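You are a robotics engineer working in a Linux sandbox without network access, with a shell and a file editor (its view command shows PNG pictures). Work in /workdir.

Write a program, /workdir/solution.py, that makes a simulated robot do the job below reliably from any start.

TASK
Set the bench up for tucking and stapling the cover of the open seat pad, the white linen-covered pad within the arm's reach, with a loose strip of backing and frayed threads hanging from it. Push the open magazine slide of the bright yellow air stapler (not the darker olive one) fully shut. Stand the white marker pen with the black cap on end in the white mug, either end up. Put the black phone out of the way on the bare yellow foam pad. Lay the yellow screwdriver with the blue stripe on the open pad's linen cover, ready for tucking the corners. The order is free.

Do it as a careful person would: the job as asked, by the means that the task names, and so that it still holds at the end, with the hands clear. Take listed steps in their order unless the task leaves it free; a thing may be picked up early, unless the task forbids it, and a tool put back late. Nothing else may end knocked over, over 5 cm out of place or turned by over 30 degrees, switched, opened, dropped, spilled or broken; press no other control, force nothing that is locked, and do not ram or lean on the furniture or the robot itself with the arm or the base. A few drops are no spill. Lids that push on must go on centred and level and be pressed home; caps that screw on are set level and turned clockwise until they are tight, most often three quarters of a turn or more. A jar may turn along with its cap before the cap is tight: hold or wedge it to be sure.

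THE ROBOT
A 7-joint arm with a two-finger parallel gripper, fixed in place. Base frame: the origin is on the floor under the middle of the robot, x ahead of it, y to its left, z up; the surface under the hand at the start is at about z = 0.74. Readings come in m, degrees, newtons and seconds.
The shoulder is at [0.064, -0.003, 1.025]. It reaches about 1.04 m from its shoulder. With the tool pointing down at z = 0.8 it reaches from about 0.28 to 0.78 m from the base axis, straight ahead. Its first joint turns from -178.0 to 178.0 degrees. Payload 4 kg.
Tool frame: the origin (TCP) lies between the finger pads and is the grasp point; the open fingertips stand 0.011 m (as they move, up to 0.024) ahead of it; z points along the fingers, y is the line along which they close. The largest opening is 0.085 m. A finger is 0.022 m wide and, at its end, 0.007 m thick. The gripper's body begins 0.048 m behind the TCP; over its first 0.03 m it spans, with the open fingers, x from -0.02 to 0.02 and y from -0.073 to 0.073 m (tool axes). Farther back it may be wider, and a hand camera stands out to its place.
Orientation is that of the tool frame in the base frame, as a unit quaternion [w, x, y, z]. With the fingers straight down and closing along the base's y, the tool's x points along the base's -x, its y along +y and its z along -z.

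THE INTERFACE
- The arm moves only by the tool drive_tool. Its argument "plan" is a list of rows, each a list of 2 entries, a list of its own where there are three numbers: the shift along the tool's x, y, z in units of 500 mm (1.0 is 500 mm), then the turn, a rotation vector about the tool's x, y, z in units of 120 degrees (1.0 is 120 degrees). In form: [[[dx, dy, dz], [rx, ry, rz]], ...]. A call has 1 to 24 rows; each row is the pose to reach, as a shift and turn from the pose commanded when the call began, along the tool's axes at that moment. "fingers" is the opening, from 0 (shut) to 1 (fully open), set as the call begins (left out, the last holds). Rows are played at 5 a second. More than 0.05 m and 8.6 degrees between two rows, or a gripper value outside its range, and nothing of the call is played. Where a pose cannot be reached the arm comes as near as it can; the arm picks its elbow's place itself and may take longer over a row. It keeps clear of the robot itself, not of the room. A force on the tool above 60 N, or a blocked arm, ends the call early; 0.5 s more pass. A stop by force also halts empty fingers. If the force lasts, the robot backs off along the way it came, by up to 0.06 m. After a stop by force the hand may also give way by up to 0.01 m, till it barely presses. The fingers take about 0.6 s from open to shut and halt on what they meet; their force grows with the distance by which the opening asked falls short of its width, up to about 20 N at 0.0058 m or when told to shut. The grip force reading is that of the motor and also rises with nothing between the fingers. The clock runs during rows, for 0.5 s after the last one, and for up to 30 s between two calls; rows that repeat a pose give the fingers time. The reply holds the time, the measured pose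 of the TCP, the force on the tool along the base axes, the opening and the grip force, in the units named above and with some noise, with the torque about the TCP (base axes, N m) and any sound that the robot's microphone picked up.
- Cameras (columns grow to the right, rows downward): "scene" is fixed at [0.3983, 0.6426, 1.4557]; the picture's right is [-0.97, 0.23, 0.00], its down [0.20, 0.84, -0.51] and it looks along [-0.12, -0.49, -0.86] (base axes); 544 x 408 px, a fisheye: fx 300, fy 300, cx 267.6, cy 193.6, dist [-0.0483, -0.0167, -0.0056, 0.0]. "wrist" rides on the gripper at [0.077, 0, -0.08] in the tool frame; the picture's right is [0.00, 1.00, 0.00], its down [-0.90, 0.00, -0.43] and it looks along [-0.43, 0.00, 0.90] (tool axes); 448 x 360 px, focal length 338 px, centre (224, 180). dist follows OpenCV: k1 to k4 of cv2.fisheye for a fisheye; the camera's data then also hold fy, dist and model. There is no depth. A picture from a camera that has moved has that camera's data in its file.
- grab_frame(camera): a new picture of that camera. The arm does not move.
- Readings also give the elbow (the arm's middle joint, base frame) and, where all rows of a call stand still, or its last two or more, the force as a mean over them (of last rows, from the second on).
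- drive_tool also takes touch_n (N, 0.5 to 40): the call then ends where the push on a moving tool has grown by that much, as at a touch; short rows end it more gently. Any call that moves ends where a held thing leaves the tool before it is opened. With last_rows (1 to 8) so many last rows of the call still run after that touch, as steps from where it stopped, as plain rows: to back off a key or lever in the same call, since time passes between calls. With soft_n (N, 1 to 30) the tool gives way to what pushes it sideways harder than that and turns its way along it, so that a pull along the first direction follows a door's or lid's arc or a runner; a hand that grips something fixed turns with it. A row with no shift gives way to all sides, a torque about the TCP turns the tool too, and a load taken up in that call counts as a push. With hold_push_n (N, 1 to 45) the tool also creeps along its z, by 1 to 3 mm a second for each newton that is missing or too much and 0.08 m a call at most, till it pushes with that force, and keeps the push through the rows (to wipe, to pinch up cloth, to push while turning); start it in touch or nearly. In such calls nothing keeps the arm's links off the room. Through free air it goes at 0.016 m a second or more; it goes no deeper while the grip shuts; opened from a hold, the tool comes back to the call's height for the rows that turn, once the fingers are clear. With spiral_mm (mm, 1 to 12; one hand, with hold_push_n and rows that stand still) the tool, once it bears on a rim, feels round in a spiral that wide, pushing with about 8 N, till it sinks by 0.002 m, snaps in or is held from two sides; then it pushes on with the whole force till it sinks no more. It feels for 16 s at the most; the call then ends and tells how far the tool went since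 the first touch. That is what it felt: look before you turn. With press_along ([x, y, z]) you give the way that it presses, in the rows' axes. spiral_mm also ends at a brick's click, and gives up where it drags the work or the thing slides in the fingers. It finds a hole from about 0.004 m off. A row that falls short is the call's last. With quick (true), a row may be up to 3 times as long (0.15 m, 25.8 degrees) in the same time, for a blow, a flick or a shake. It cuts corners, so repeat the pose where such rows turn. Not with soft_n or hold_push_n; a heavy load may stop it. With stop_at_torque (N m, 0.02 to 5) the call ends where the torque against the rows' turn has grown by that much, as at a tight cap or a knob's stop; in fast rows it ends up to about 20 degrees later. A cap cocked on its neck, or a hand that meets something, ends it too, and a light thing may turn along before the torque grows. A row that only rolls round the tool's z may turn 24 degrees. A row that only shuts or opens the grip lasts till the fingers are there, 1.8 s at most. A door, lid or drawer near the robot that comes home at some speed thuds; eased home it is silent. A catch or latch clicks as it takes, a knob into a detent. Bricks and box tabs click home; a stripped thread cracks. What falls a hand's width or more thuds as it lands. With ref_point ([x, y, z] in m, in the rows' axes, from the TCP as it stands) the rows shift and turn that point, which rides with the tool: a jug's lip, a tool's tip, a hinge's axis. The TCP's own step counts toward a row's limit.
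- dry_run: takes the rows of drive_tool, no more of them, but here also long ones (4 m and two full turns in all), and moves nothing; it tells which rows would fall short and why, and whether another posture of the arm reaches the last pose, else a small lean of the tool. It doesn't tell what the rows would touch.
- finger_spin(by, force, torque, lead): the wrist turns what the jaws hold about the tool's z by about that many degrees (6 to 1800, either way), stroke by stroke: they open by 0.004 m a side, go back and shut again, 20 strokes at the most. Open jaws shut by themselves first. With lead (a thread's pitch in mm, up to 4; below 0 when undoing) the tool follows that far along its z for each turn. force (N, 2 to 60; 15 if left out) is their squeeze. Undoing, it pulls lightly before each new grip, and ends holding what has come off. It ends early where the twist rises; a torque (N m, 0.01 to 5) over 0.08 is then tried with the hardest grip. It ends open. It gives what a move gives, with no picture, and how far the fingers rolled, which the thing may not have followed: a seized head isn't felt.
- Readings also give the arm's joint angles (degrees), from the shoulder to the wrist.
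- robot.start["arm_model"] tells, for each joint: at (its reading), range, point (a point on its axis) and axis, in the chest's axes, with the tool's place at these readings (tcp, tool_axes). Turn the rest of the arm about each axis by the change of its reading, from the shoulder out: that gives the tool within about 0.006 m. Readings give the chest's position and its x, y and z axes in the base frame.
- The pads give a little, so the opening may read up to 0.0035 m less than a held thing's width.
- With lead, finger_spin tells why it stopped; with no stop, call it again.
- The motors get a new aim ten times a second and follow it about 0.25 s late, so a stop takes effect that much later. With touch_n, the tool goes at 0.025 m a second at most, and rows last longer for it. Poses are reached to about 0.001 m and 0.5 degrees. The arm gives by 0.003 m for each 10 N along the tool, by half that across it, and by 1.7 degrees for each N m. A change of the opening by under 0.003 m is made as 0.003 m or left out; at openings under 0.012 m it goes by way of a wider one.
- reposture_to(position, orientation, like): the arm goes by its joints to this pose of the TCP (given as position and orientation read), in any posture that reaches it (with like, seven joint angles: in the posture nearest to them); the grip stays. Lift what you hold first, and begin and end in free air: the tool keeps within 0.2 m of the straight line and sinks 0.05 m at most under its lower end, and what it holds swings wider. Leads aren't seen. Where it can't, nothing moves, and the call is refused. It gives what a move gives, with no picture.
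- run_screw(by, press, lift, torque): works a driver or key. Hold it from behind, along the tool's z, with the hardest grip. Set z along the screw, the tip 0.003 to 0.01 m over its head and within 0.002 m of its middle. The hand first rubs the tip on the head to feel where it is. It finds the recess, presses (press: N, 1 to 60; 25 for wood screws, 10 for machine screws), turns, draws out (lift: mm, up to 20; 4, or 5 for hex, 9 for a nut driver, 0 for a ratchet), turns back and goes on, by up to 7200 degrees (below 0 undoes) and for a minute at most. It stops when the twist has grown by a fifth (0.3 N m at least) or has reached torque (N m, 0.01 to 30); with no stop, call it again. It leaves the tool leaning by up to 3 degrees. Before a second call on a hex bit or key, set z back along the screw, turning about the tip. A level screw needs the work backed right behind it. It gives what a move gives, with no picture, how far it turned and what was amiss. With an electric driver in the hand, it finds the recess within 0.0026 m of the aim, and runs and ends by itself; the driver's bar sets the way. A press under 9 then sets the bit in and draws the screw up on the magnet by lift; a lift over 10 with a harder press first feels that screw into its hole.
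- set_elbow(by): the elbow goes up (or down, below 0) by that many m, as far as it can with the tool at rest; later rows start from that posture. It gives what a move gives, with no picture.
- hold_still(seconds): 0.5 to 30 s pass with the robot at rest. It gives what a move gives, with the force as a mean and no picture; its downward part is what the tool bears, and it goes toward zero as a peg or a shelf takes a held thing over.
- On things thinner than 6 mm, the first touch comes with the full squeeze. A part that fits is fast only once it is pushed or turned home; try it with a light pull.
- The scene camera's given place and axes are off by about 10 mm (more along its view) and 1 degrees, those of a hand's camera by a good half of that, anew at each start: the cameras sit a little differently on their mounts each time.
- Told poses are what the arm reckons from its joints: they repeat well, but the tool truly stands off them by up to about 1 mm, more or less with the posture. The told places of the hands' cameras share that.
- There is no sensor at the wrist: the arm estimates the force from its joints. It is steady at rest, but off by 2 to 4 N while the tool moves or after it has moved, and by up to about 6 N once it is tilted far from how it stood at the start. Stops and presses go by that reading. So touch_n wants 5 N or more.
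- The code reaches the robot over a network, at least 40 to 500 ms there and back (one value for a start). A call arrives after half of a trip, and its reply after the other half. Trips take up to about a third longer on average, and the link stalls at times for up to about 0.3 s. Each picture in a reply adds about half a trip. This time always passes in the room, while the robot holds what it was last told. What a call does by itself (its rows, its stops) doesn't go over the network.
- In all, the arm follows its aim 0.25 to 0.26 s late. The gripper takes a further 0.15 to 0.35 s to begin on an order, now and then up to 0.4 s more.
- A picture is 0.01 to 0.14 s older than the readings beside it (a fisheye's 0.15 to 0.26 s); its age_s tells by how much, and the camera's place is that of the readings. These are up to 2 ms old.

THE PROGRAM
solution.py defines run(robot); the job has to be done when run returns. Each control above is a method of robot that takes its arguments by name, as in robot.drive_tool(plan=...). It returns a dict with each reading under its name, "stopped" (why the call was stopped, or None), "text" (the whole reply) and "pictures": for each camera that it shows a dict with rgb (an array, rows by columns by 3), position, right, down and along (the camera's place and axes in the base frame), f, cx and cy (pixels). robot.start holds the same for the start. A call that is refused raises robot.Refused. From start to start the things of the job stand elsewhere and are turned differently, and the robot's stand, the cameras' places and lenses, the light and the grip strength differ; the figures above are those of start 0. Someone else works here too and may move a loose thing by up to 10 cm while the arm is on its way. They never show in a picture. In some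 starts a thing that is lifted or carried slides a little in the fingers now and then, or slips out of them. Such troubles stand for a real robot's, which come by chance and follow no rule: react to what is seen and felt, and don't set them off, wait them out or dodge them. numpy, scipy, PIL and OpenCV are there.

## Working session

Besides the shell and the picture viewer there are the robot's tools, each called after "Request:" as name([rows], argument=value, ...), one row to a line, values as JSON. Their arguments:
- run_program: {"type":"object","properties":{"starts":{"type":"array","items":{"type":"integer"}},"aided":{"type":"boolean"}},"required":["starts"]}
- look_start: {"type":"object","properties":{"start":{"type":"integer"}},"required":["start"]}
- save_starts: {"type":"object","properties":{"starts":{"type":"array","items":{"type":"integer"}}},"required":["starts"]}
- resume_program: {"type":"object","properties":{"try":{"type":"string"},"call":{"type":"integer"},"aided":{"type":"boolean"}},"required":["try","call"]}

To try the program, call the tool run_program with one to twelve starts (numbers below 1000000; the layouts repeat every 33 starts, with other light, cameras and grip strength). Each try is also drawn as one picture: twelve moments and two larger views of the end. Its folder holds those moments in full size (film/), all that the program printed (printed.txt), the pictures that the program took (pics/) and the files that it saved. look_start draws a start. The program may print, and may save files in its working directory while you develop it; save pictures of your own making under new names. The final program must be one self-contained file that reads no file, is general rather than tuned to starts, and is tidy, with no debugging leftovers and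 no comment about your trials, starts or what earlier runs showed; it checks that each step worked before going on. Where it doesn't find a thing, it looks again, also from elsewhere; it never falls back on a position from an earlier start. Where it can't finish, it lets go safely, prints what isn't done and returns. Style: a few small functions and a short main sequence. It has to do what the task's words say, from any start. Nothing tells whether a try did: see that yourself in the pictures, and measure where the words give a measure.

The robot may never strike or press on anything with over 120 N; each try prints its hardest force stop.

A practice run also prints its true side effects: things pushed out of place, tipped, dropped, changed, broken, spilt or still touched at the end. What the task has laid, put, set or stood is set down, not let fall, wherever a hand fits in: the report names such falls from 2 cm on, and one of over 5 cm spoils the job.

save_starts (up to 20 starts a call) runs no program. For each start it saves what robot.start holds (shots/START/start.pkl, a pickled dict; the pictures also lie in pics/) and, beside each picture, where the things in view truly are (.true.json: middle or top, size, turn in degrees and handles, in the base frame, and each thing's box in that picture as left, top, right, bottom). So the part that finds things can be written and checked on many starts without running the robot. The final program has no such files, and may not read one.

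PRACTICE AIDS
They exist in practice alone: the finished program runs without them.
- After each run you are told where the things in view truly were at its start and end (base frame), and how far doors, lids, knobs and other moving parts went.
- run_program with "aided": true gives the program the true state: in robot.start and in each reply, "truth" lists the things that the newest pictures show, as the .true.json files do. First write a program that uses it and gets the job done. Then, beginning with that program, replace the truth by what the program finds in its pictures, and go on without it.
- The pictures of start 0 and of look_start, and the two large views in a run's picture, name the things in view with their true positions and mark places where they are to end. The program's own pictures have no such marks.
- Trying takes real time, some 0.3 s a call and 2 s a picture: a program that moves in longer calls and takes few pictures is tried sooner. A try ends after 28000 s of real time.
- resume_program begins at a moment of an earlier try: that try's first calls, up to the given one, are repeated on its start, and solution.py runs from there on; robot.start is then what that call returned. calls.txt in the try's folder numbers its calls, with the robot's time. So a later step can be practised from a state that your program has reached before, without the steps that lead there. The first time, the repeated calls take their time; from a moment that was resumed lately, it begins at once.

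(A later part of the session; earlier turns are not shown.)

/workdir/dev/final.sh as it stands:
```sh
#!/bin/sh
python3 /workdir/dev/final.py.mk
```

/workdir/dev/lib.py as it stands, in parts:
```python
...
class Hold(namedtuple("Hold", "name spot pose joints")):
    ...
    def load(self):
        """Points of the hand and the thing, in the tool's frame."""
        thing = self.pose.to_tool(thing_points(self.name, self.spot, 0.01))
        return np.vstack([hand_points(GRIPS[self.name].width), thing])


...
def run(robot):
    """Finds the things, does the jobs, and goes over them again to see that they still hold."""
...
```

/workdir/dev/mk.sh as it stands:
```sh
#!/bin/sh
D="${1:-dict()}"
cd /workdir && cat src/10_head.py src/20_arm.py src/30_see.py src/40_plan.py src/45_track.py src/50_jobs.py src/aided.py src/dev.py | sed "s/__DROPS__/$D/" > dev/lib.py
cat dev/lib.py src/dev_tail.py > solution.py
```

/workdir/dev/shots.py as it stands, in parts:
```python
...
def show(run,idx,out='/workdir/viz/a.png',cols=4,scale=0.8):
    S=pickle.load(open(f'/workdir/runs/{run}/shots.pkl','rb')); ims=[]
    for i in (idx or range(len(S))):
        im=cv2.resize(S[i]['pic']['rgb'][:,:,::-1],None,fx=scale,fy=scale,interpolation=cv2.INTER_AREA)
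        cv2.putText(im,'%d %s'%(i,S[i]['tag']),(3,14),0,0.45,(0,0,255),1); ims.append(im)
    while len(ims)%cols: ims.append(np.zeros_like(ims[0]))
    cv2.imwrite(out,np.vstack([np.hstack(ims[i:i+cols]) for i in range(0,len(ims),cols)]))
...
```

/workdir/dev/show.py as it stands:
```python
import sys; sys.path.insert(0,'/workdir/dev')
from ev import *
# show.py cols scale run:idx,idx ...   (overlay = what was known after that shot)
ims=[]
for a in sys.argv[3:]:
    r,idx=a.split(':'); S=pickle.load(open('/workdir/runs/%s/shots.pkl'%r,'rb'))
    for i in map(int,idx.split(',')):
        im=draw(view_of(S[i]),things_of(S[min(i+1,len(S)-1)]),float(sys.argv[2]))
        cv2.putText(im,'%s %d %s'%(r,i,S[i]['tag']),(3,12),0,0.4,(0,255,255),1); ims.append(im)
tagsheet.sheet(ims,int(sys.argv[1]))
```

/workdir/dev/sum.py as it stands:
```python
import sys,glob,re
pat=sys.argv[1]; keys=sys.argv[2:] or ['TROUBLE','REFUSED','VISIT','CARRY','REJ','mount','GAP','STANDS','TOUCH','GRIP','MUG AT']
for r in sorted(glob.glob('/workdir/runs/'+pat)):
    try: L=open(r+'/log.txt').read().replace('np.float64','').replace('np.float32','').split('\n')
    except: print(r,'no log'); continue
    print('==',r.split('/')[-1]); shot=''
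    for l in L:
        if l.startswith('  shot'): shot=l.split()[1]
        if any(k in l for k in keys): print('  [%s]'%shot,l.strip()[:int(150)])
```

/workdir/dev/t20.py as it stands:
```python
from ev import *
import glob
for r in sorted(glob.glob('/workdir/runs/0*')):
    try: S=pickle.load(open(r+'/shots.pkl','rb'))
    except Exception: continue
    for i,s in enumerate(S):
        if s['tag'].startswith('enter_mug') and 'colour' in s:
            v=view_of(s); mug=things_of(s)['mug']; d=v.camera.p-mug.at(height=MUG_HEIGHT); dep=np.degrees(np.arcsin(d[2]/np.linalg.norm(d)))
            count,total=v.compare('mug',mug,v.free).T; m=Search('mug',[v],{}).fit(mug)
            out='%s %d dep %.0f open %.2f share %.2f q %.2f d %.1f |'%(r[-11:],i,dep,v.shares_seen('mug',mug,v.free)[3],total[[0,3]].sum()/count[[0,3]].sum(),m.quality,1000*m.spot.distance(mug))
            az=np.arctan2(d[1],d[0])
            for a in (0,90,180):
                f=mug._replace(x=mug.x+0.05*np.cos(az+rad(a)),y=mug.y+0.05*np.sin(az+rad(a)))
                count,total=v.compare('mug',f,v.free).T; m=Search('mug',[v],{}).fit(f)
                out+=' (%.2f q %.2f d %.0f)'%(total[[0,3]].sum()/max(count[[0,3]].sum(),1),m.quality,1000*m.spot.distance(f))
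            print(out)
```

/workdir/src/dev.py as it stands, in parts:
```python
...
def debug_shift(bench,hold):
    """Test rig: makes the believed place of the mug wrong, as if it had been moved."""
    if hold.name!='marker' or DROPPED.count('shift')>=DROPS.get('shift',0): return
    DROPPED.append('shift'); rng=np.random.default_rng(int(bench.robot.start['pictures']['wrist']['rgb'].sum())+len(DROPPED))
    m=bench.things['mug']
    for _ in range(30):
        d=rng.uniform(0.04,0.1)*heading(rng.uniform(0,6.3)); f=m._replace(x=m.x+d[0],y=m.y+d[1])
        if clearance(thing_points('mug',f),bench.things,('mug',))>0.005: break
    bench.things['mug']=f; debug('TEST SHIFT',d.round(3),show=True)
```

```bash
cd /workdir; python3 dev/sum.py '028_*' 'TEST' 'MUG AT' 'TOUCH m' 'plan marker' 'TRUE MOVE mu' | cut -c1-130; sed -i "s#runs/0\*#runs/028*#" dev/t20.py; (cd dev; python3 t20.py); python3 - <<'EOF'
import pickle,glob,subprocess
args=[]
for r in sorted(glob.glob('/workdir/runs/028_*')):
    S=pickle.load(open(r+'/shots.pkl','rb')); idx=[i for i,s in enumerate(S) if s['tag'].startswith('enter_mug')]
    if idx: args.append('%s:%d'%(r.split('/')[-1],idx[-1]))
subprocess.run(['python3','dev/show.py','2','1']+args)
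EOF
sed -i 's/rng.uniform(0.04,0.1)/rng.uniform(0.07,0.1)/' src/dev.py; sh dev/mk.sh "dict(shift=3)"
```

```text
== 028_start1
  [40] plan marker [array([2.751, 0.043, 1.   ]), array([0., 7.]), array([-37.,  61.,  -0.,  37.,   0.,  75., -91.]), array([ 0.65
  [42] TEST SHIFT [ 0.051 -0.029  0.   ]
  [50] plan marker [array([2.803, 0.043, 1.   ]), array([0., 7.]), array([-37.,  62.,  -0.,  36.,   0.,  76., -90.]), array([ 0.65
  [52] TEST SHIFT [-0.039 -0.012  0.   ]
  [60] plan marker [array([2.816, 0.043, 1.   ]), array([0., 7.]), array([-37.,  62.,  -0.,  36.,  -0.,  76., -90.]), array([ 0.65
  [63] MUG AT 0.9999999999999999 0.0003553596454721683
  [63] TOUCH marker True -0.0011
== 028_start67
  [29] plan marker [array([2.803, 0.043, 1.   ]), array([0., 7.]), array([-37.,  62.,  -0.,  36.,   0.,  76., -90.]), array([ 0.65
  [31] TEST SHIFT [0.022 0.034 0.   ]
  [39] plan marker [array([2.794, 0.043, 1.   ]), array([0., 7.]), array([-37.,  61.,  -0.,  36.,   0.,  75., -90.]), array([ 0.65
  [41] TEST SHIFT [-0.003 -0.04   0.   ]
  [49] plan marker [array([2.785, 0.043, 1.   ]), array([0., 7.]), array([-37.,  61.,  -0.,  36.,   0.,  75., -90.]), array([ 0.65
  [52] MUG AT 0.9996770296354363 0.0009468829417212458
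  [52] TOUCH marker True 0.0002
/028_start1 63 dep 20 open 0.73 share 1.00 q 0.33 d 0.4 | (1.00 q 0.32 d 50) (0.50 q 0.33 d 50) (0.86 q 0.19 d 29)
028_start67 52 dep 20 open 0.67 share 1.00 q 0.36 d 0.9 | (1.00 q 0.36 d 51) (0.53 q 0.35 d 50) (0.83 q 0.14 d 29)
```

View /workdir/viz/a.png

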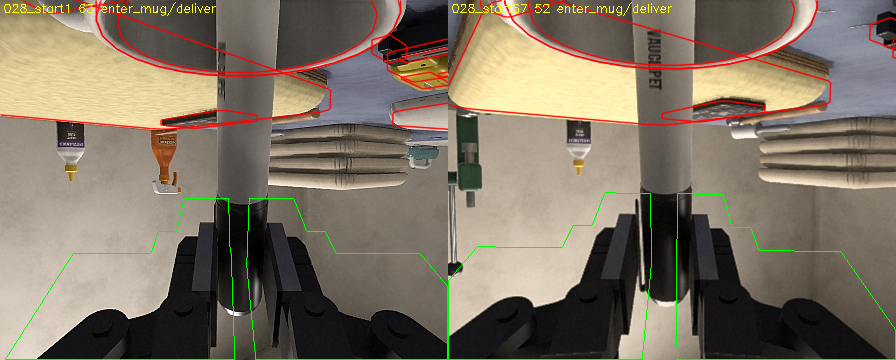

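Request:
run_program(starts=[67], aided=true)

```text
start 67: the program ran to its end; ended at 1038 s after 492 calls; force stops 0; side effects: none; picture: runs/029_start67/film.png
truly, at the start (base frame, m): yellow air stapler magazine slide middle [0.538, -0.068, 0.762], slid to 0.08 (shut 0.0, open 0.11); mobile phone middle [0.518, -0.27, 0.745], turned 5.0 degrees; foam of the bare seat pad top [1.08, -0.15, 0.796], turned -94.0 degrees; marker pen middle [0.62, -0.478, 0.749], turned 52.0 degrees; mug middle [0.688, -0.336, 0.787], turned -28.0 degrees; blue-striped screwdriver middle [0.676, 0.137, 0.755], turned 167.0 degrees; linen cover middle [0.617, 0.499, 0.778], its own corners [[0.29, 0.614, 0.743], [0.478, 0.223, 0.751], [0.898, 0.367, 0.742], [0.767, 0.769, 0.742]], 83% lying open; yellow air stapler hose coupler middle [0.519, 0.01, 0.762], turned -90.0 degrees; backing strip middle [0.388, 0.424, 0.718], its own corners [[0.307, 0.59, 0.681], [0.42, 0.242, 0.681], [0.468, 0.257, 0.753], [0.355, 0.606, 0.753]], 60% lying open; yellow air stapler middle [0.645, -0.009, 0.762], turned -90.0 degrees
truly, at the end (base frame, m): yellow air stapler magazine slide middle [0.618, -0.068, 0.762], slid to 0.0001 (shut 0.0, open 0.11); mobile phone middle [1.004, -0.054, 0.801], turned 90.0 degrees; foam of the bare seat pad top [1.08, -0.15, 0.796], turned -94.0 degrees; marker pen middle [0.672, -0.328, 0.814], turned 44.0 degrees; mug middle [0.688, -0.336, 0.787], turned -28.0 degrees; blue-striped screwdriver middle [0.529, 0.465, 0.812], turned -81.0 degrees; linen cover middle [0.617, 0.499, 0.778], its own corners [[0.288, 0.615, 0.747], [0.478, 0.223, 0.751], [0.898, 0.367, 0.742], [0.767, 0.769, 0.742]], 83% lying open
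truly, parts that move: yellow air stapler magazine slide slides from 0 (shut) to 110 (open) mm: 80 at the start, 0.1 to 80 on the way, 0.1 at the end; yellow air stapler trigger turns from 0 (shut) to 14 (open) degrees: -0 at the start, -0 to -0 on the way, -0 at the end; olive air stapler magazine slide slides from 0 (shut) to 110 (open) mm: 0 at the start, 0 to 0 on the way, 0 at the end
While trying to put the phone on the foam pad: the phone has moved.
TEST SHIFT [0.039 0.059 0.   ]
While trying to stand the marker in the mug: the marker met the mug's rim.
TEST SHIFT [-0.005 -0.07   0.   ]
While trying to stand the marker in the mug: the mug has moved.
TEST SHIFT [0.061 0.059 0.   ]
While trying to stand the marker in the mug: the marker met the mug's rim.
Done: shut the stapler's magazine.
Done: lay the screwdriver on the linen pad.
Done: put the phone on the foam pad.
Done: stand the marker in the mug.
```

```bash
cd /workdir; sh dev/mk.sh; sh dev/final.sh; python3 dev/lint.py; cp dev/final.py solution.py; rm -rf src_v2; cp -r src src_v2; python3 -c "import ast;ast.parse(open('solution.py').read())"; md5sum solution.py; grep -n "#" solution.py; sed -n '/^def make_room/,$p' solution.py
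```

```text
unused ['run']
undefined []
3b494f05e0bd604b50106e69e8b9b7e7  solution.py
28:# Outlines in each thing's own frame (u along it, v to its left), as rounded blocks:
29:# (u, v, half length, half width, corner radius, height).
47:# How each loose thing is gripped: its width there, the opening for the approach, the
48:# fingertips' height over the bench, and the places along it that may be taken.
57:# ---------------------------------------------------------------- geometry
234:# ---------------------------------------------------------------- the arm
456:# ---------------------------------------------------------------- seeing
458:# What the things look like, as coloured rounded blocks that are painted in this order.
765:# ---------------------------------------------------------------- planning
997:# ---------------------------------------------------------------- keeping track
1003:SURVEY_POSES = ((0.5, 1.27, 42), (0.45, 1.2, 45), (0.45, 1.12, 48))  # reach, height, tilt in degrees
1005:                     (0.42, 45, 0, (0.38, -0.2)), (0.23, 90, -15, (0, -0.1)))  # distance, roll, slant, aim
1139:# ---------------------------------------------------------------- the jobs
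def make_room(bench, name, view):
    """Sets the fingertips on a thing that lies too near others and slides it into the open."""
    arm, spot = bench.arm, bench.things[name]
    for moved in roomy_spots(bench.model, name, bench.things, view):
        plan = plan_drag(bench.model, name, bench.things, moved)
        if plan:
            pose, joints = plan
            arm.travel(pose.shifted(0.06 * UP), joints)
            arm.set_opening(GRIPS[name].width / 2)
            arm.go(pose.shifted(0.012 * UP))
            if arm.lower_until_touch(0.022):
                down = (-UP @ arm.pose.R).tolist()
                arm.drive([arm.pose] * 5, hold_push_n=12, press_along=down)
                arm.line(arm.pose.shifted(moved.at() - spot.at()), 0.004, hold_push_n=12, press_along=down)
                bench.things[name] = moved
            arm.line(arm.pose.shifted(0.06 * UP))
            return


def pick(bench, name):
    """Finds a thing and grips it so that it can be taken to its goal."""
    arm, view = bench.arm, bench.locate(name)
    if name in bench.dropped:
        bench.study(name)
    plan = plan_move(bench.model, name, bench.things)
    if plan is None:
        make_room(bench, name, view)
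        raise Trouble(f"there was no room to grip the {name}")
    arm.travel(grasp_pose(name, bench.things[name], plan.grasp).backed(STAND_OFF), plan.joints)
    try:
        reach_round(bench, name, plan.grasp)
        arm.set_opening(0)
        if abs(arm.opening - GRIPS[name].width) > 0.004:
            raise Trouble(f"the fingers did not close on the {name}")
    except Trouble:
        let_go(arm, name)
        raise
    arm.holding = True
    return Hold(name, bench.things.pop(name), arm.pose, arm.joints)


def carry(bench, hold, end, joints):
    """Takes the held thing to a pose, no higher than it has to be to clear the other things."""
    arm = bench.arm
    floor = BENCH_Z + 0.025 + (MUG_HEIGHT if hold.name == "marker" else 0)
    route = carry_route(bench.model, arm.pose, arm.joints, end, joints, hold.load(), bench.things, floor)
    if not arm.can_follow(route):
        arm.go(arm.pose.shifted(0.03 * UP))
        arm.travel(end, joints, TRAVEL_Z + 0.06)
    elif not arm.drive(route):
        raise Trouble(f"the arm was stopped while carrying the {hold.name}")


def enter_mug(bench, goal):
    """Lowers the marker part way into the mug and checks by a picture that the mug is round it."""
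    arm, mug, inside = bench.arm, bench.things["mug"], goal.shifted(0.05 * UP)
    if arm.lower_until_touch(arm.pose.p[2] - inside.p[2]):
        raise Trouble("the marker met the mug's rim")
    arm.line(peering_pose(inside, mug), 0.01)
    view = bench.look()
    arm.line(inside, 0.01)
    if mug_has_gone(view, mug):
        raise Trouble("the mug has moved")


def deliver(bench, hold):
    """Carries the held thing to its goal and lowers it until it rests there."""
    arm = bench.arm
    options = deliveries(bench.model, hold.name, hold.pose.seen_from(hold.spot.pose), bench.things, arm.joints)
    if not options:
        raise Trouble(f"the {hold.name} cannot be brought to its place with this grip")
    _, goal, joints = options[0]
    aside = way_out(arm.pose.shifted(0.012 * UP).to_base(hold.load()), bench.things)
    arm.go(arm.pose.shifted(aside + 0.004 * UP), 0.005)
    arm.go(arm.pose.shifted(0.016 * UP), 0.007)
    carry(bench, hold, over_goal(hold.name, goal), joints)
    if hold.name == "marker":
        enter_mug(bench, goal)
    touched = arm.lower_until_touch(arm.pose.p[2] - goal.p[2] + 0.025)
    lowest = -0.65 * MUG_FLOOR if hold.name == "marker" else -0.025
    if not (touched and lowest < arm.pose.p[2] - goal.p[2] < 0.02):
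        raise Trouble(f"the {hold.name} did not come to rest at the height of its place")


def put_back(bench, hold):
    """Sets the held thing down where it was taken or, failing that, under the hand."""
    with suppress(Trouble):
        carry(bench, hold, hold.pose.shifted(0.04 * UP), hold.joints)
    if bench.arm.holding:
        bench.arm.lower_until_touch(bench.arm.pose.p[2] - BENCH_Z)


def move(bench, name):
    """Takes a thing to its goal and lets go of it there."""
    bench.locate(GOALS[name])
    bench.finished.discard(name)
    hold = pick(bench, name)
    try:
        deliver(bench, hold)
        bench.finished.add(name)
        bench.dropped.discard(name)
    except Trouble:
        bench.dropped.add(name)
        if bench.arm.holding:
            put_back(bench, hold)
        raise
    finally:
        if name == "marker" and name in bench.finished:
            bench.things["standing marker"] = bench.things["mug"]
        else:
            bench.things[name] = hold.spot_with(bench.arm.pose, bench.things)
        let_go(bench.arm, name)


def measure_slide(bench):
    """Looks at the stapler and returns how far its slide stands open."""
    view = bench.locate("stapler")
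    gap = slide_gap(view, bench.things["stapler"])
    bench.things["slide"] = slide_spot(bench.things["stapler"], gap)
    return gap


def push_home(arm, stroke):
    """Pushes along the stroke's last millimetres, to one step past the latch's click; tells if it clicked."""
    clicked = False
    for gap in np.arange(0.008, -0.011, -0.003):
        if not arm.line(stroke(gap), 0.005, touch_n=14) or clicked:
            break
        clicked = arm.heard_click()
    return clicked or arm.heard_click()


def shut_slide(bench):
    """Pushes the slide home with the side of the shut fingers."""
    arm, gap, start = bench.arm, measure_slide(bench), SLIDE_TRAVEL + 0.015
    stapler, plan = bench.things["stapler"], plan_push(bench.model, bench.things, start)
    if plan is None:
        raise Trouble("there is no room to push the slide")
    stroke, joints = plan
    arm.travel(stroke(start).shifted(0.06 * UP), joints)
    arm.set_opening(0)
    try:
        if arm.lower_until_touch(0.06) or not arm.line(stroke(0.06), 0.005, touch_n=8):
            raise Trouble("the fingers met something behind the slide")
        if slide_gap(bench.look(), stapler) < min(gap, 0.05) - 0.02:
            raise Trouble("the stapler has moved")
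        bench.latched |= push_home(arm, stroke)
        bench.finished.add("stapler")
    finally:
        arm.line(arm.pose.shifted(-0.012 * heading(stapler.yaw)), 0.006)
        arm.line(arm.pose.shifted(0.08 * UP))


def marker_is_in_mug(bench):
    """Looks into the mug from two sides, unless the marker is known to lie on the bench."""
    if "marker" in bench.things and "marker" not in bench.dropped:
        return False
    bench.locate("mug")
    mug = bench.things["mug"]
    if not marker_stands(bench.look_round(mug.at(height=MUG_HEIGHT), 0.28, ((-45, 50), (45, 50))), mug):
        return False
    bench.things.pop("marker", None)
    bench.things["standing marker"] = mug
    return True


def is_done(bench, name):
    """Checks one job by a fresh look."""
    if name == "marker":
        return marker_is_in_mug(bench)
    if name not in bench.finished:
        return False
    if name == "stapler":
        return measure_slide(bench) < (0.01 if bench.latched else 0.0)
    bench.locate(GOALS[name])
    pad = bench.things[GOALS[name]]
    bench.locate(name)
    return block_distance(*pad.own(thing_points(name, bench.things[name])), SHAPES[GOALS[name]][0]).max() < 0


Job = namedtuple("Job", "words do")
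JOBS = {"stapler": Job("shut the stapler's magazine", shut_slide),
        "screwdriver": Job("lay the screwdriver on the linen pad", partial(move, name="screwdriver")),
        "phone": Job("put the phone on the foam pad", partial(move, name="phone")),
        "marker": Job("stand the marker in the mug", partial(move, name="marker"))}


def work_on(bench, name, tries=4):
    """Does one job and checks it, trying again after trouble; returns what went wrong, or None."""
    problem = "the check failed"
    for attempt in range(tries + 1):
        try:
            if is_done(bench, name):
                return None
            if attempt < tries:
                JOBS[name].do(bench)
        except Trouble as trouble:
            problem = str(trouble)
            print(f"While trying to {JOBS[name].words}: {problem}.")
    return problem


def run(robot):
    """Finds the things, does the jobs, and goes over them again to see that they still hold."""
    bench = Bench(robot)
    with suppress(Trouble):
        bench.calibrate(bench.survey())
    for repeat in range(3):
        problems = {name: work_on(bench, name) for name in JOBS}
        if repeat and not any(problems.values()):
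            break
    with suppress(Trouble):
        bench.arm.rise()
    for name, problem in problems.items():
        print(f"Not done: {JOBS[name].words} ({problem})." if problem else f"Done: {JOBS[name].words}.")
```

Request:
run_program(starts=[101,104,107,110,113,116])

```text
start 101: the program ran to its end; ended at 527 s after 243 calls; force stops 0; side effects: none; picture: runs/030_start101/film.png
truly, at the start (base frame, m): yellow air stapler magazine slide middle [0.438, -0.118, 0.762], slid to 0.08 (shut 0.0, open 0.11); mobile phone middle [0.428, -0.29, 0.745], turned -89.0 degrees; foam of the bare seat pad top [0.98, -0.2, 0.796], turned -94.0 degrees; marker pen middle [0.496, -0.393, 0.749], turned -169.0 degrees; mug middle [0.635, -0.569, 0.787], turned -56.0 degrees; blue-striped screwdriver middle [0.557, 0.111, 0.755], turned 174.0 degrees; linen cover middle [0.517, 0.449, 0.778], its own corners [[0.19, 0.564, 0.743], [0.378, 0.173, 0.751], [0.798, 0.317, 0.742], [0.667, 0.719, 0.742]], 83% lying open; yellow air stapler hose coupler middle [0.419, -0.04, 0.762], turned -90.0 degrees; yellow air stapler trigger middle [0.573, -0.08, 0.762], turned to -0.0 degrees (shut 0.0, open 14.0); yellow air stapler middle [0.544, -0.059, 0.762], turned -90.0 degrees; loose thread middle [0.667, -0.176, 0.741]
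truly, at the end (base frame, m): yellow air stapler magazine slide middle [0.518, -0.118, 0.762], slid to -0.0 (shut 0.0, open 0.11); mobile phone middle [0.915, -0.093, 0.801], turned 80.0 degrees; foam of the bare seat pad top [0.98, -0.2, 0.796], turned -94.0 degrees; marker pen middle [0.625, -0.553, 0.814], turned 148.0 degrees; mug middle [0.635, -0.569, 0.787], turned -56.0 degrees; blue-striped screwdriver middle [0.555, 0.349, 0.811], turned -160.0 degrees; linen cover middle [0.517, 0.449, 0.778], its own corners [[0.188, 0.565, 0.747], [0.378, 0.173, 0.751], [0.798, 0.317, 0.742], [0.667, 0.719, 0.742]], 83% lying open
truly, parts that move: yellow air stapler magazine slide slides from 0 (shut) to 110 (open) mm: 80 at the start, -0 to 80 on the way, -0 at the end; yellow air stapler trigger turns from 0 (shut) to 14 (open) degrees: -0 at the start, -0 to -0 on the way, -0 at the end; olive air stapler magazine slide slides from 0 (shut) to 110 (open) mm: 0 at the start, 0 to 0 on the way, 0 at the end
While trying to stand the marker in the mug: the marker has moved.
Done: shut the stapler's magazine.
Done: lay the screwdriver on the linen pad.
Done: put the phone on the foam pad.
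Done: stand the marker in the mug.

start 104: the program ran to its end; ended at 483 s after 222 calls; force stops 0; side effects: none; picture: runs/030_start104/film.png
truly, at the start (base frame, m): yellow air stapler magazine slide middle [0.438, 0.082, 0.762], slid to 0.08 (shut 0.0, open 0.11); mobile phone middle [0.457, -0.027, 0.745], turned 89.0 degrees; foam of the bare seat pad top [0.98, 0.0, 0.796], turned -94.0 degrees; marker pen middle [0.394, -0.388, 0.749], turned -78.0 degrees; mug middle [0.551, -0.256, 0.787], turned 94.0 degrees; blue-striped screwdriver middle [0.736, 0.302, 0.755], turned 6.0 degrees; linen cover middle [0.517, 0.649, 0.778], its own corners [[0.19, 0.764, 0.743], [0.378, 0.373, 0.751], [0.798, 0.517, 0.742], [0.667, 0.92, 0.742]], 83% lying open
truly, at the end (base frame, m): yellow air stapler magazine slide middle [0.518, 0.082, 0.762], slid to -0.0 (shut 0.0, open 0.11); mobile phone middle [0.921, -0.05, 0.801], turned -89.0 degrees; foam of the bare seat pad top [0.98, 0.0, 0.796], turned -94.0 degrees; marker pen middle [0.552, -0.273, 0.814], turned 14.0 degrees; mug middle [0.551, -0.256, 0.787], turned 94.0 degrees; blue-striped screwdriver middle [0.559, 0.573, 0.812], turned 31.0 degrees; linen cover middle [0.517, 0.649, 0.778], its own corners [[0.188, 0.765, 0.747], [0.378, 0.373, 0.75], [0.798, 0.517, 0.742], [0.667, 0.92, 0.742]], 83% lying open
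truly, parts that move: yellow air stapler magazine slide slides from 0 (shut) to 110 (open) mm: 80 at the start, -0 to 80 on the way, -0 at the end; yellow air stapler trigger turns from 0 (shut) to 14 (open) degrees: -0 at the start, -0 to -0 on the way, -0 at the end
Done: shut the stapler's magazine.
Done: lay the screwdriver on the linen pad.
Done: put the phone on the foam pad.
Done: stand the marker in the mug.

start 107: the program ran to its end; ended at 573 s after 266 calls; force stops 0; side effects: none; picture: runs/030_start107/film.png
truly, at the start (base frame, m): yellow air stapler magazine slide middle [0.367, -0.251, 0.762], slid to 0.08 (shut 0.0, open 0.11); mobile phone middle [0.344, -0.43, 0.745], turned -158.0 degrees; foam of the bare seat pad top [0.693, -0.693, 0.796], turned -139.0 degrees; marker pen middle [0.281, -0.595, 0.749], turned 26.0 degrees; mug middle [0.119, -0.551, 0.787], turned -36.0 degrees; blue-striped screwdriver middle [0.559, -0.146, 0.755], turned 143.0 degrees; linen cover middle [0.824, 0.093, 0.778], its own corners [[0.675, 0.406, 0.743], [0.531, -0.003, 0.751], [0.93, -0.198, 0.742], [1.122, 0.179, 0.742]], 83% lying open
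truly, at the end (base frame, m): yellow air stapler magazine slide middle [0.424, -0.308, 0.762], slid to -0.0 (shut 0.0, open 0.11); mobile phone middle [0.638, -0.66, 0.802], turned -140.0 degrees; foam of the bare seat pad top [0.693, -0.693, 0.796], turned -139.0 degrees; marker pen middle [0.099, -0.538, 0.814], turned -179.0 degrees; mug middle [0.119, -0.551, 0.787], turned -36.0 degrees; blue-striped screwdriver middle [0.726, 0.14, 0.811], turned 70.0 degrees; linen cover middle [0.824, 0.093, 0.778], its own corners [[0.674, 0.408, 0.747], [0.531, -0.003, 0.75], [0.93, -0.198, 0.742], [1.122, 0.179, 0.742]], 83% lying open
truly, parts that move: yellow air stapler magazine slide slides from 0 (shut) to 110 (open) mm: 80 at the start, -0 to 80 on the way, -0 at the end; yellow air stapler trigger turns from 0 (shut) to 14 (open) degrees: -0 at the start, -0 to -0 on the way, -0 at the end; olive air stapler magazine slide slides from 0 (shut) to 110 (open) mm: 0 at the start, 0 to 0 on the way, 0 at the end
While trying to put the phone on the foam pad: the thing slipped out of the fingers.
Done: shut the stapler's magazine.
Done: lay the screwdriver on the linen pad.
Done: put the phone on the foam pad.
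Done: stand the marker in the mug.

start 110: the program ran to its end; ended at 612 s after 290 calls; force stops 0; side effects: none; picture: runs/030_start110/film.png
truly, at the start (base frame, m): yellow air stapler magazine slide middle [0.534, 0.155, 0.762], slid to 0.08 (shut 0.0, open 0.11); mobile phone middle [0.692, 0.059, 0.745], turned 47.0 degrees; foam of the bare seat pad top [0.976, 0.481, 0.796], turned -49.0 degrees; marker pen middle [0.769, -0.104, 0.749], turned 30.0 degrees; mug middle [0.788, 0.154, 0.787], turned -113.0 degrees; blue-striped screwdriver middle [0.632, 0.386, 0.755], turned -45.0 degrees; linen cover middle [0.19, 0.612, 0.778], its own corners [[-0.123, 0.463, 0.743], [0.286, 0.319, 0.751], [0.481, 0.718, 0.742], [0.104, 0.91, 0.742]], 83% lying open; yellow air stapler hose coupler middle [0.466, 0.198, 0.762], turned -45.0 degrees
truly, at the end (base frame, m): yellow air stapler magazine slide middle [0.591, 0.212, 0.762], slid to -0.0 (shut 0.0, open 0.11); mobile phone middle [0.844, 0.524, 0.8], turned 130.0 degrees; foam of the bare seat pad top [0.976, 0.481, 0.796], turned -49.0 degrees; marker pen middle [0.791, 0.171, 0.814], turned 56.0 degrees; mug middle [0.788, 0.154, 0.787], turned -113.0 degrees; linen cover middle [0.19, 0.612, 0.778], its own corners [[-0.125, 0.462, 0.748], [0.286, 0.319, 0.751], [0.481, 0.718, 0.742], [0.104, 0.91, 0.742]], 83% lying open; loose thread middle [0.737, 0.277, 0.741]; yellow air stapler hose coupler middle [0.466, 0.198, 0.762], turned -45.0 degrees; yellow air stapler middle [0.568, 0.273, 0.762], turned -45.0 degrees
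truly, parts that move: yellow air stapler magazine slide slides from 0 (shut) to 110 (open) mm: 80 at the start, -0 to 80 on the way, -0 at the end; yellow air stapler trigger turns from 0 (shut) to 14 (open) degrees: -0 at the start, -0 to -0 on the way, -0 at the end; olive air stapler magazine slide slides from 0 (shut) to 110 (open) mm: 0 at the start, 0 to 0 on the way, 0 at the end
While trying to stand the marker in the mug: the marker has moved.
While trying to stand the marker in the mug: the marker was not found.
Done: shut the stapler's magazine.
Done: lay the screwdriver on the linen pad.
Done: put the phone on the foam pad.
Done: stand the marker in the mug.

start 113: the program ran to its end; ended at 477 s after 218 calls; force stops 0; side effects: none; picture: runs/030_start113/film.png
truly, at the start (base frame, m): yellow air stapler magazine slide middle [0.488, 0.232, 0.762], slid to 0.08 (shut 0.0, open 0.11); mobile phone middle [0.603, 0.103, 0.745], turned -90.0 degrees; foam of the bare seat pad top [1.03, 0.15, 0.796], turned -94.0 degrees; marker pen middle [0.484, 0.082, 0.749], turned -89.0 degrees; mug middle [0.671, -0.144, 0.787], turned 15.0 degrees; blue-striped screwdriver middle [0.533, 0.45, 0.755], turned 174.0 degrees; linen cover middle [0.567, 0.799, 0.778], its own corners [[0.24, 0.914, 0.743], [0.428, 0.523, 0.751], [0.848, 0.667, 0.742], [0.717, 1.069, 0.742]], 83% lying open; yellow air stapler hose coupler middle [0.469, 0.31, 0.762], turned -90.0 degrees
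truly, at the end (base frame, m): yellow air stapler magazine slide middle [0.568, 0.232, 0.762], slid to -0.0 (shut 0.0, open 0.11); mobile phone middle [0.938, 0.054, 0.801], turned -90.0 degrees; foam of the bare seat pad top [1.03, 0.15, 0.796], turned -94.0 degrees; marker pen middle [0.652, -0.149, 0.814], turned -64.0 degrees; mug middle [0.671, -0.144, 0.787], turned 15.0 degrees; blue-striped screwdriver middle [0.551, 0.728, 0.813], turned -120.0 degrees; linen cover middle [0.567, 0.799, 0.778], its own corners [[0.239, 0.915, 0.746], [0.428, 0.523, 0.751], [0.848, 0.667, 0.742], [0.717, 1.069, 0.742]], 83% lying open; staple strip middle [0.75, -0.49, 0.745], turned -78.0 degrees; staple strip middle [0.75, -0.535, 0.745], turned -98.0 degrees
truly, parts that move: yellow air stapler magazine slide slides from 0 (shut) to 110 (open) mm: 80 at the start, -0 to 80 on the way, -0 at the end; yellow air stapler trigger turns from 0 (shut) to 14 (open) degrees: -0 at the start, -0 to -0 on the way, -0 at the end; olive air stapler magazine slide slides from 0 (shut) to 110 (open) mm: 0 at the start, 0 to 0 on the way, 0 at the end
Done: shut the stapler's magazine.
Done: lay the screwdriver on the linen pad.
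Done: put the phone on the foam pad.
Done: stand the marker in the mug.

start 116: the program ran to its end; ended at 449 s after 217 calls; force stops 0; side effects: none; picture: runs/030_start116/film.png
truly, at the start (base frame, m): yellow air stapler magazine slide middle [0.488, -0.068, 0.762], slid to 0.08 (shut 0.0, open 0.11); mobile phone middle [0.592, -0.221, 0.745], turned 66.0 degrees; foam of the bare seat pad top [1.03, -0.15, 0.796], turned -94.0 degrees; marker pen middle [0.598, -0.392, 0.749], turned -30.0 degrees; mug middle [0.604, -0.519, 0.787], turned 80.0 degrees; blue-striped screwdriver middle [0.865, 0.137, 0.755], turned -3.0 degrees; linen cover middle [0.567, 0.499, 0.778], its own corners [[0.24, 0.614, 0.743], [0.428, 0.223, 0.751], [0.848, 0.367, 0.742], [0.717, 0.769, 0.742]], 83% lying open; yellow air stapler hose coupler middle [0.469, 0.01, 0.762], turned -90.0 degrees
truly, at the end (base frame, m): yellow air stapler magazine slide middle [0.568, -0.068, 0.762], slid to -0.0 (shut 0.0, open 0.11); mobile phone middle [0.963, -0.053, 0.801], turned 90.0 degrees; foam of the bare seat pad top [1.03, -0.15, 0.796], turned -94.0 degrees; marker pen middle [0.602, -0.534, 0.814], turned -84.0 degrees; mug middle [0.604, -0.519, 0.787], turned 80.0 degrees; blue-striped screwdriver middle [0.574, 0.513, 0.813], turned 30.0 degrees; linen cover middle [0.567, 0.499, 0.778], its own corners [[0.238, 0.615, 0.747], [0.428, 0.223, 0.751], [0.848, 0.367, 0.742], [0.717, 0.769, 0.742]], 83% lying open
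truly, parts that move: yellow air stapler magazine slide slides from 0 (shut) to 110 (open) mm: 80 at the start, -0 to 80 on the way, -0 at the end; yellow air stapler trigger turns from 0 (shut) to 14 (open) degrees: -0 at the start, -0 to -0 on the way, -0 at the end; olive air stapler magazine slide slides from 0 (shut) to 110 (open) mm: 0 at the start, 0 to 0 on the way, 0 at the end
Done: shut the stapler's magazine.
Done: lay the screwdriver on the linen pad.
Done: put the phone on the foam pad.
Done: stand the marker in the mug.
```

View /workdir/runs/030_start110/film.png

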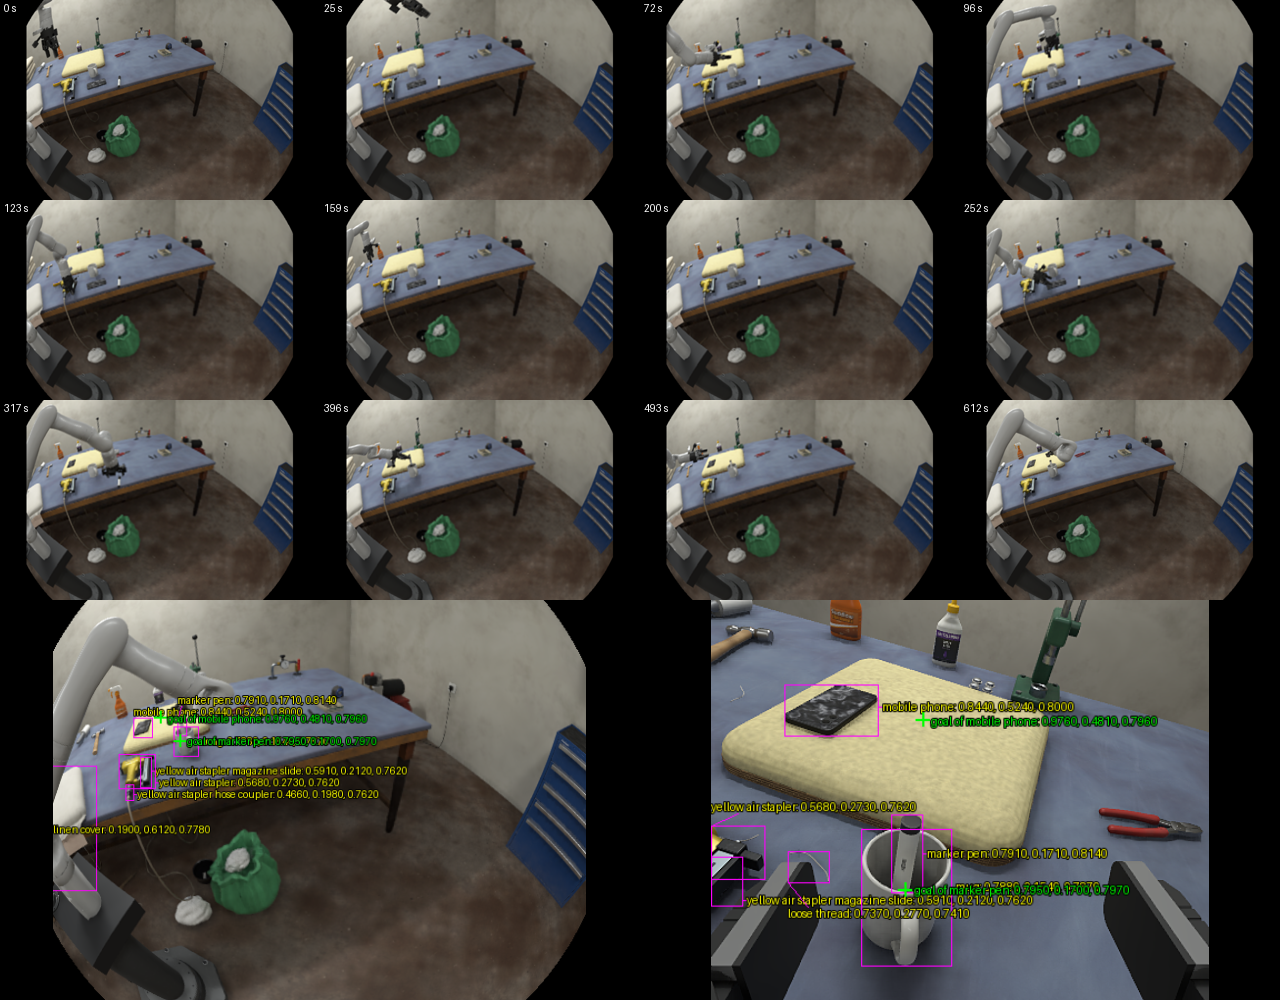

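```bash
cd /workdir; ls runs/030_start110 runs/030_start110/pics | head -150 | tr '\n' ' '; grep grab runs/030_start110/calls.txt | tr '\n' ';'; cat dev/tagsheet.py
```

```text
runs/030_start110: calls.txt film film.png pics printed.txt solution.py  runs/030_start110/pics: 000_scene.json 000_scene.png 000_wrist.json 000_wrist.png 004_wrist.json 004_wrist.png 007_wrist.json 007_wrist.png 011_wrist.json 011_wrist.png 015_wrist.json 015_wrist.png 019_wrist.json 019_wrist.png 022_wrist.json 022_wrist.png 027_wrist.json 027_wrist.png 033_wrist.json 033_wrist.png 038_wrist.json 038_wrist.png 043_wrist.json 043_wrist.png 049_wrist.json 049_wrist.png 054_wrist.json 054_wrist.png 060_wrist.json 060_wrist.png 069_wrist.json 069_wrist.png 081_wrist.json 081_wrist.png 085_wrist.json 085_wrist.png 089_wrist.json 089_wrist.png 094_wrist.json 094_wrist.png 099_wrist.json 099_wrist.png 121_wrist.json 121_wrist.png 125_wrist.json 125_wrist.png 128_wrist.json 128_wrist.png 133_wrist.json 133_wrist.png 139_wrist.json 139_wrist.png 143_wrist.json 143_wrist.png 165_wrist.json 165_wrist.png 168_wrist.json 168_wrist.png 172_wrist.json 172_wrist.png 176_wrist.json 176_wrist.png 181_wrist.json 181_wrist.png 185_wrist.json 185_wrist.png 194_wrist.json 194_wrist.png 198_wrist.json 198_wrist.png 203_wrist.json 203_wrist.png 207_wrist.json 207_wrist.png 221_wrist.json 221_wrist.png 234_wrist.json 234_wrist.png 239_wrist.json 239_wrist.png 245_wrist.json 245_wrist.png 249_wrist.json 249_wrist.png 252_wrist.json 252_wrist.png 256_wrist.json 256_wrist.png 259_wrist.json 259_wrist.png 262_wrist.json 262_wrist.png 265_wrist.json 265_wrist.png 270_wrist.json 270_wrist.png 275_wrist.json 275_wrist.png 280_wrist.json 280_wrist.png 283_wrist.json 283_wrist.png 286_wrist.json 286_wrist.png 289_wrist.json 289_wrist.png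 292_wrist.json 292_wrist.png 295_wrist.json 295_wrist.png 300_wrist.json 300_wrist.png 304_wrist.json 304_wrist.png 307_wrist.json 307_wrist.png 310_wrist.json 310_wrist.png 313_wrist.json 313_wrist.png 316_wrist.json 316_wrist.png 319_wrist.json 319_wrist.png 322_wrist.json 322_wrist.png 327_wrist.json 327_wrist.png 332_wrist.json 332_wrist.png 3 9.2 s grab_frame;6 12.9 s grab_frame;9 16.8 s grab_frame;12 20.7 s grab_frame;15 24.9 s grab_frame;18 29.1 s grab_frame;22 48.2 s grab_frame;27 59.7 s grab_frame;31 66.0 s grab_frame;35 75.3 s grab_frame;39 84.8 s grab_frame;43 90.9 s grab_frame;47 102.8 s grab_frame;54 120.4 s grab_frame;64 135.7 s grab_frame;67 143.1 s grab_frame;70 149.7 s grab_frame;74 161.4 s grab_frame;78 169.5 s grab_frame;97 205.6 s grab_frame;100 211.9 s grab_frame;103 217.8 s grab_frame;107 224.7 s grab_frame;112 241.9 s grab_frame;116 249.3 s grab_frame;135 289.6 s grab_frame;138 294.9 s grab_frame;141 300.2 s grab_frame;145 306.0 s grab_frame;149 316.7 s grab_frame;153 325.1 s grab_frame;161 341.9 s grab_frame;165 347.8 s grab_frame;169 359.1 s grab_frame;173 367.3 s grab_frame;186 394.6 s grab_frame;198 416.4 s grab_frame;202 427.9 s grab_frame;207 443.3 s grab_frame;211 452.9 s grab_frame;214 460.1 s grab_frame;217 466.5 s grab_frame;220 472.4 s grab_frame;223 477.5 s grab_frame;226 482.8 s grab_frame;230 495.4 s grab_frame;235 510.2 s grab_frame;239 520.5 s grab_frame;242 526.6 s grab_frame;245 530.4 s grab_frame;248 534.1 s grab_frame;251 537.8 s grab_frame;254 541.6 s grab_frame;258 546.0 s grab_frame;261 557.6 s grab_frame;264 561.3 s grab_frame;267 565.0 s grab_frame;270 568.9 s grab_frame;273 572.6 s grab_frame;276 576.4 s grab_frame;279 584.3 s grab_frame;283 596.0 s grab_frame;288 610.7 s grab_frame;import sys,pickle,cv2,glob,numpy as np
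def load(pat='/workdir/runs/012_*'):
    return {r.split('/')[-1]:pickle.load(open(r+'/shots.pkl','rb')) for r in sorted(glob.glob(pat)) if glob.glob(r+'/shots.pkl')}
def sheet(ims,cols,out='/workdir/viz/a.png'):
    ims=list(ims)
    while len(ims)%cols: ims.append(np.zeros_like(ims[0]))
    cv2.imwrite(out,np.vstack([np.hstack(ims[i:i+cols]) for i in range(0,len(ims),cols)]))
if __name__=='__main__':
    pat,cols,scale,tags=sys.argv[1],int(sys.argv[2]),float(sys.argv[3]),sys.argv[4:]
    ims=[]
    for r,S in load('/workdir/runs/'+pat).items():
        for i,s in enumerate(S):
            if s['tag'] in tags:
                im=cv2.resize(s['pic']['rgb'][:,:,::-1],None,fx=scale,fy=scale,interpolation=cv2.INTER_AREA)
                cv2.putText(im,'%s %d %s'%(r[9:],i,s['tag']),(3,12),0,0.4,(0,0,255),1); ims.append(im)
    sheet(ims,cols)
```

```bash
cd /workdir; md5sum solution.py; ls; ls runs 2>/dev/null | tail -20; ls -d */ 
```

```text
3b494f05e0bd604b50106e69e8b9b7e7  solution.py
dev
pics
runs
shots
solution.py
src
src_v1
src_v2
start0
viz
025_start39
025_start53
025_start66
026_start12
026_start34
026_start44
026_start67
027_start31
027_start39
027_start53
027_start67
028_start1
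028_start67
029_start67
030_start101
030_start104
030_start107
030_start110
030_start113
030_start116
dev/
pics/
runs/
shots/
src/
src_v1/
src_v2/
start0/
viz/
```

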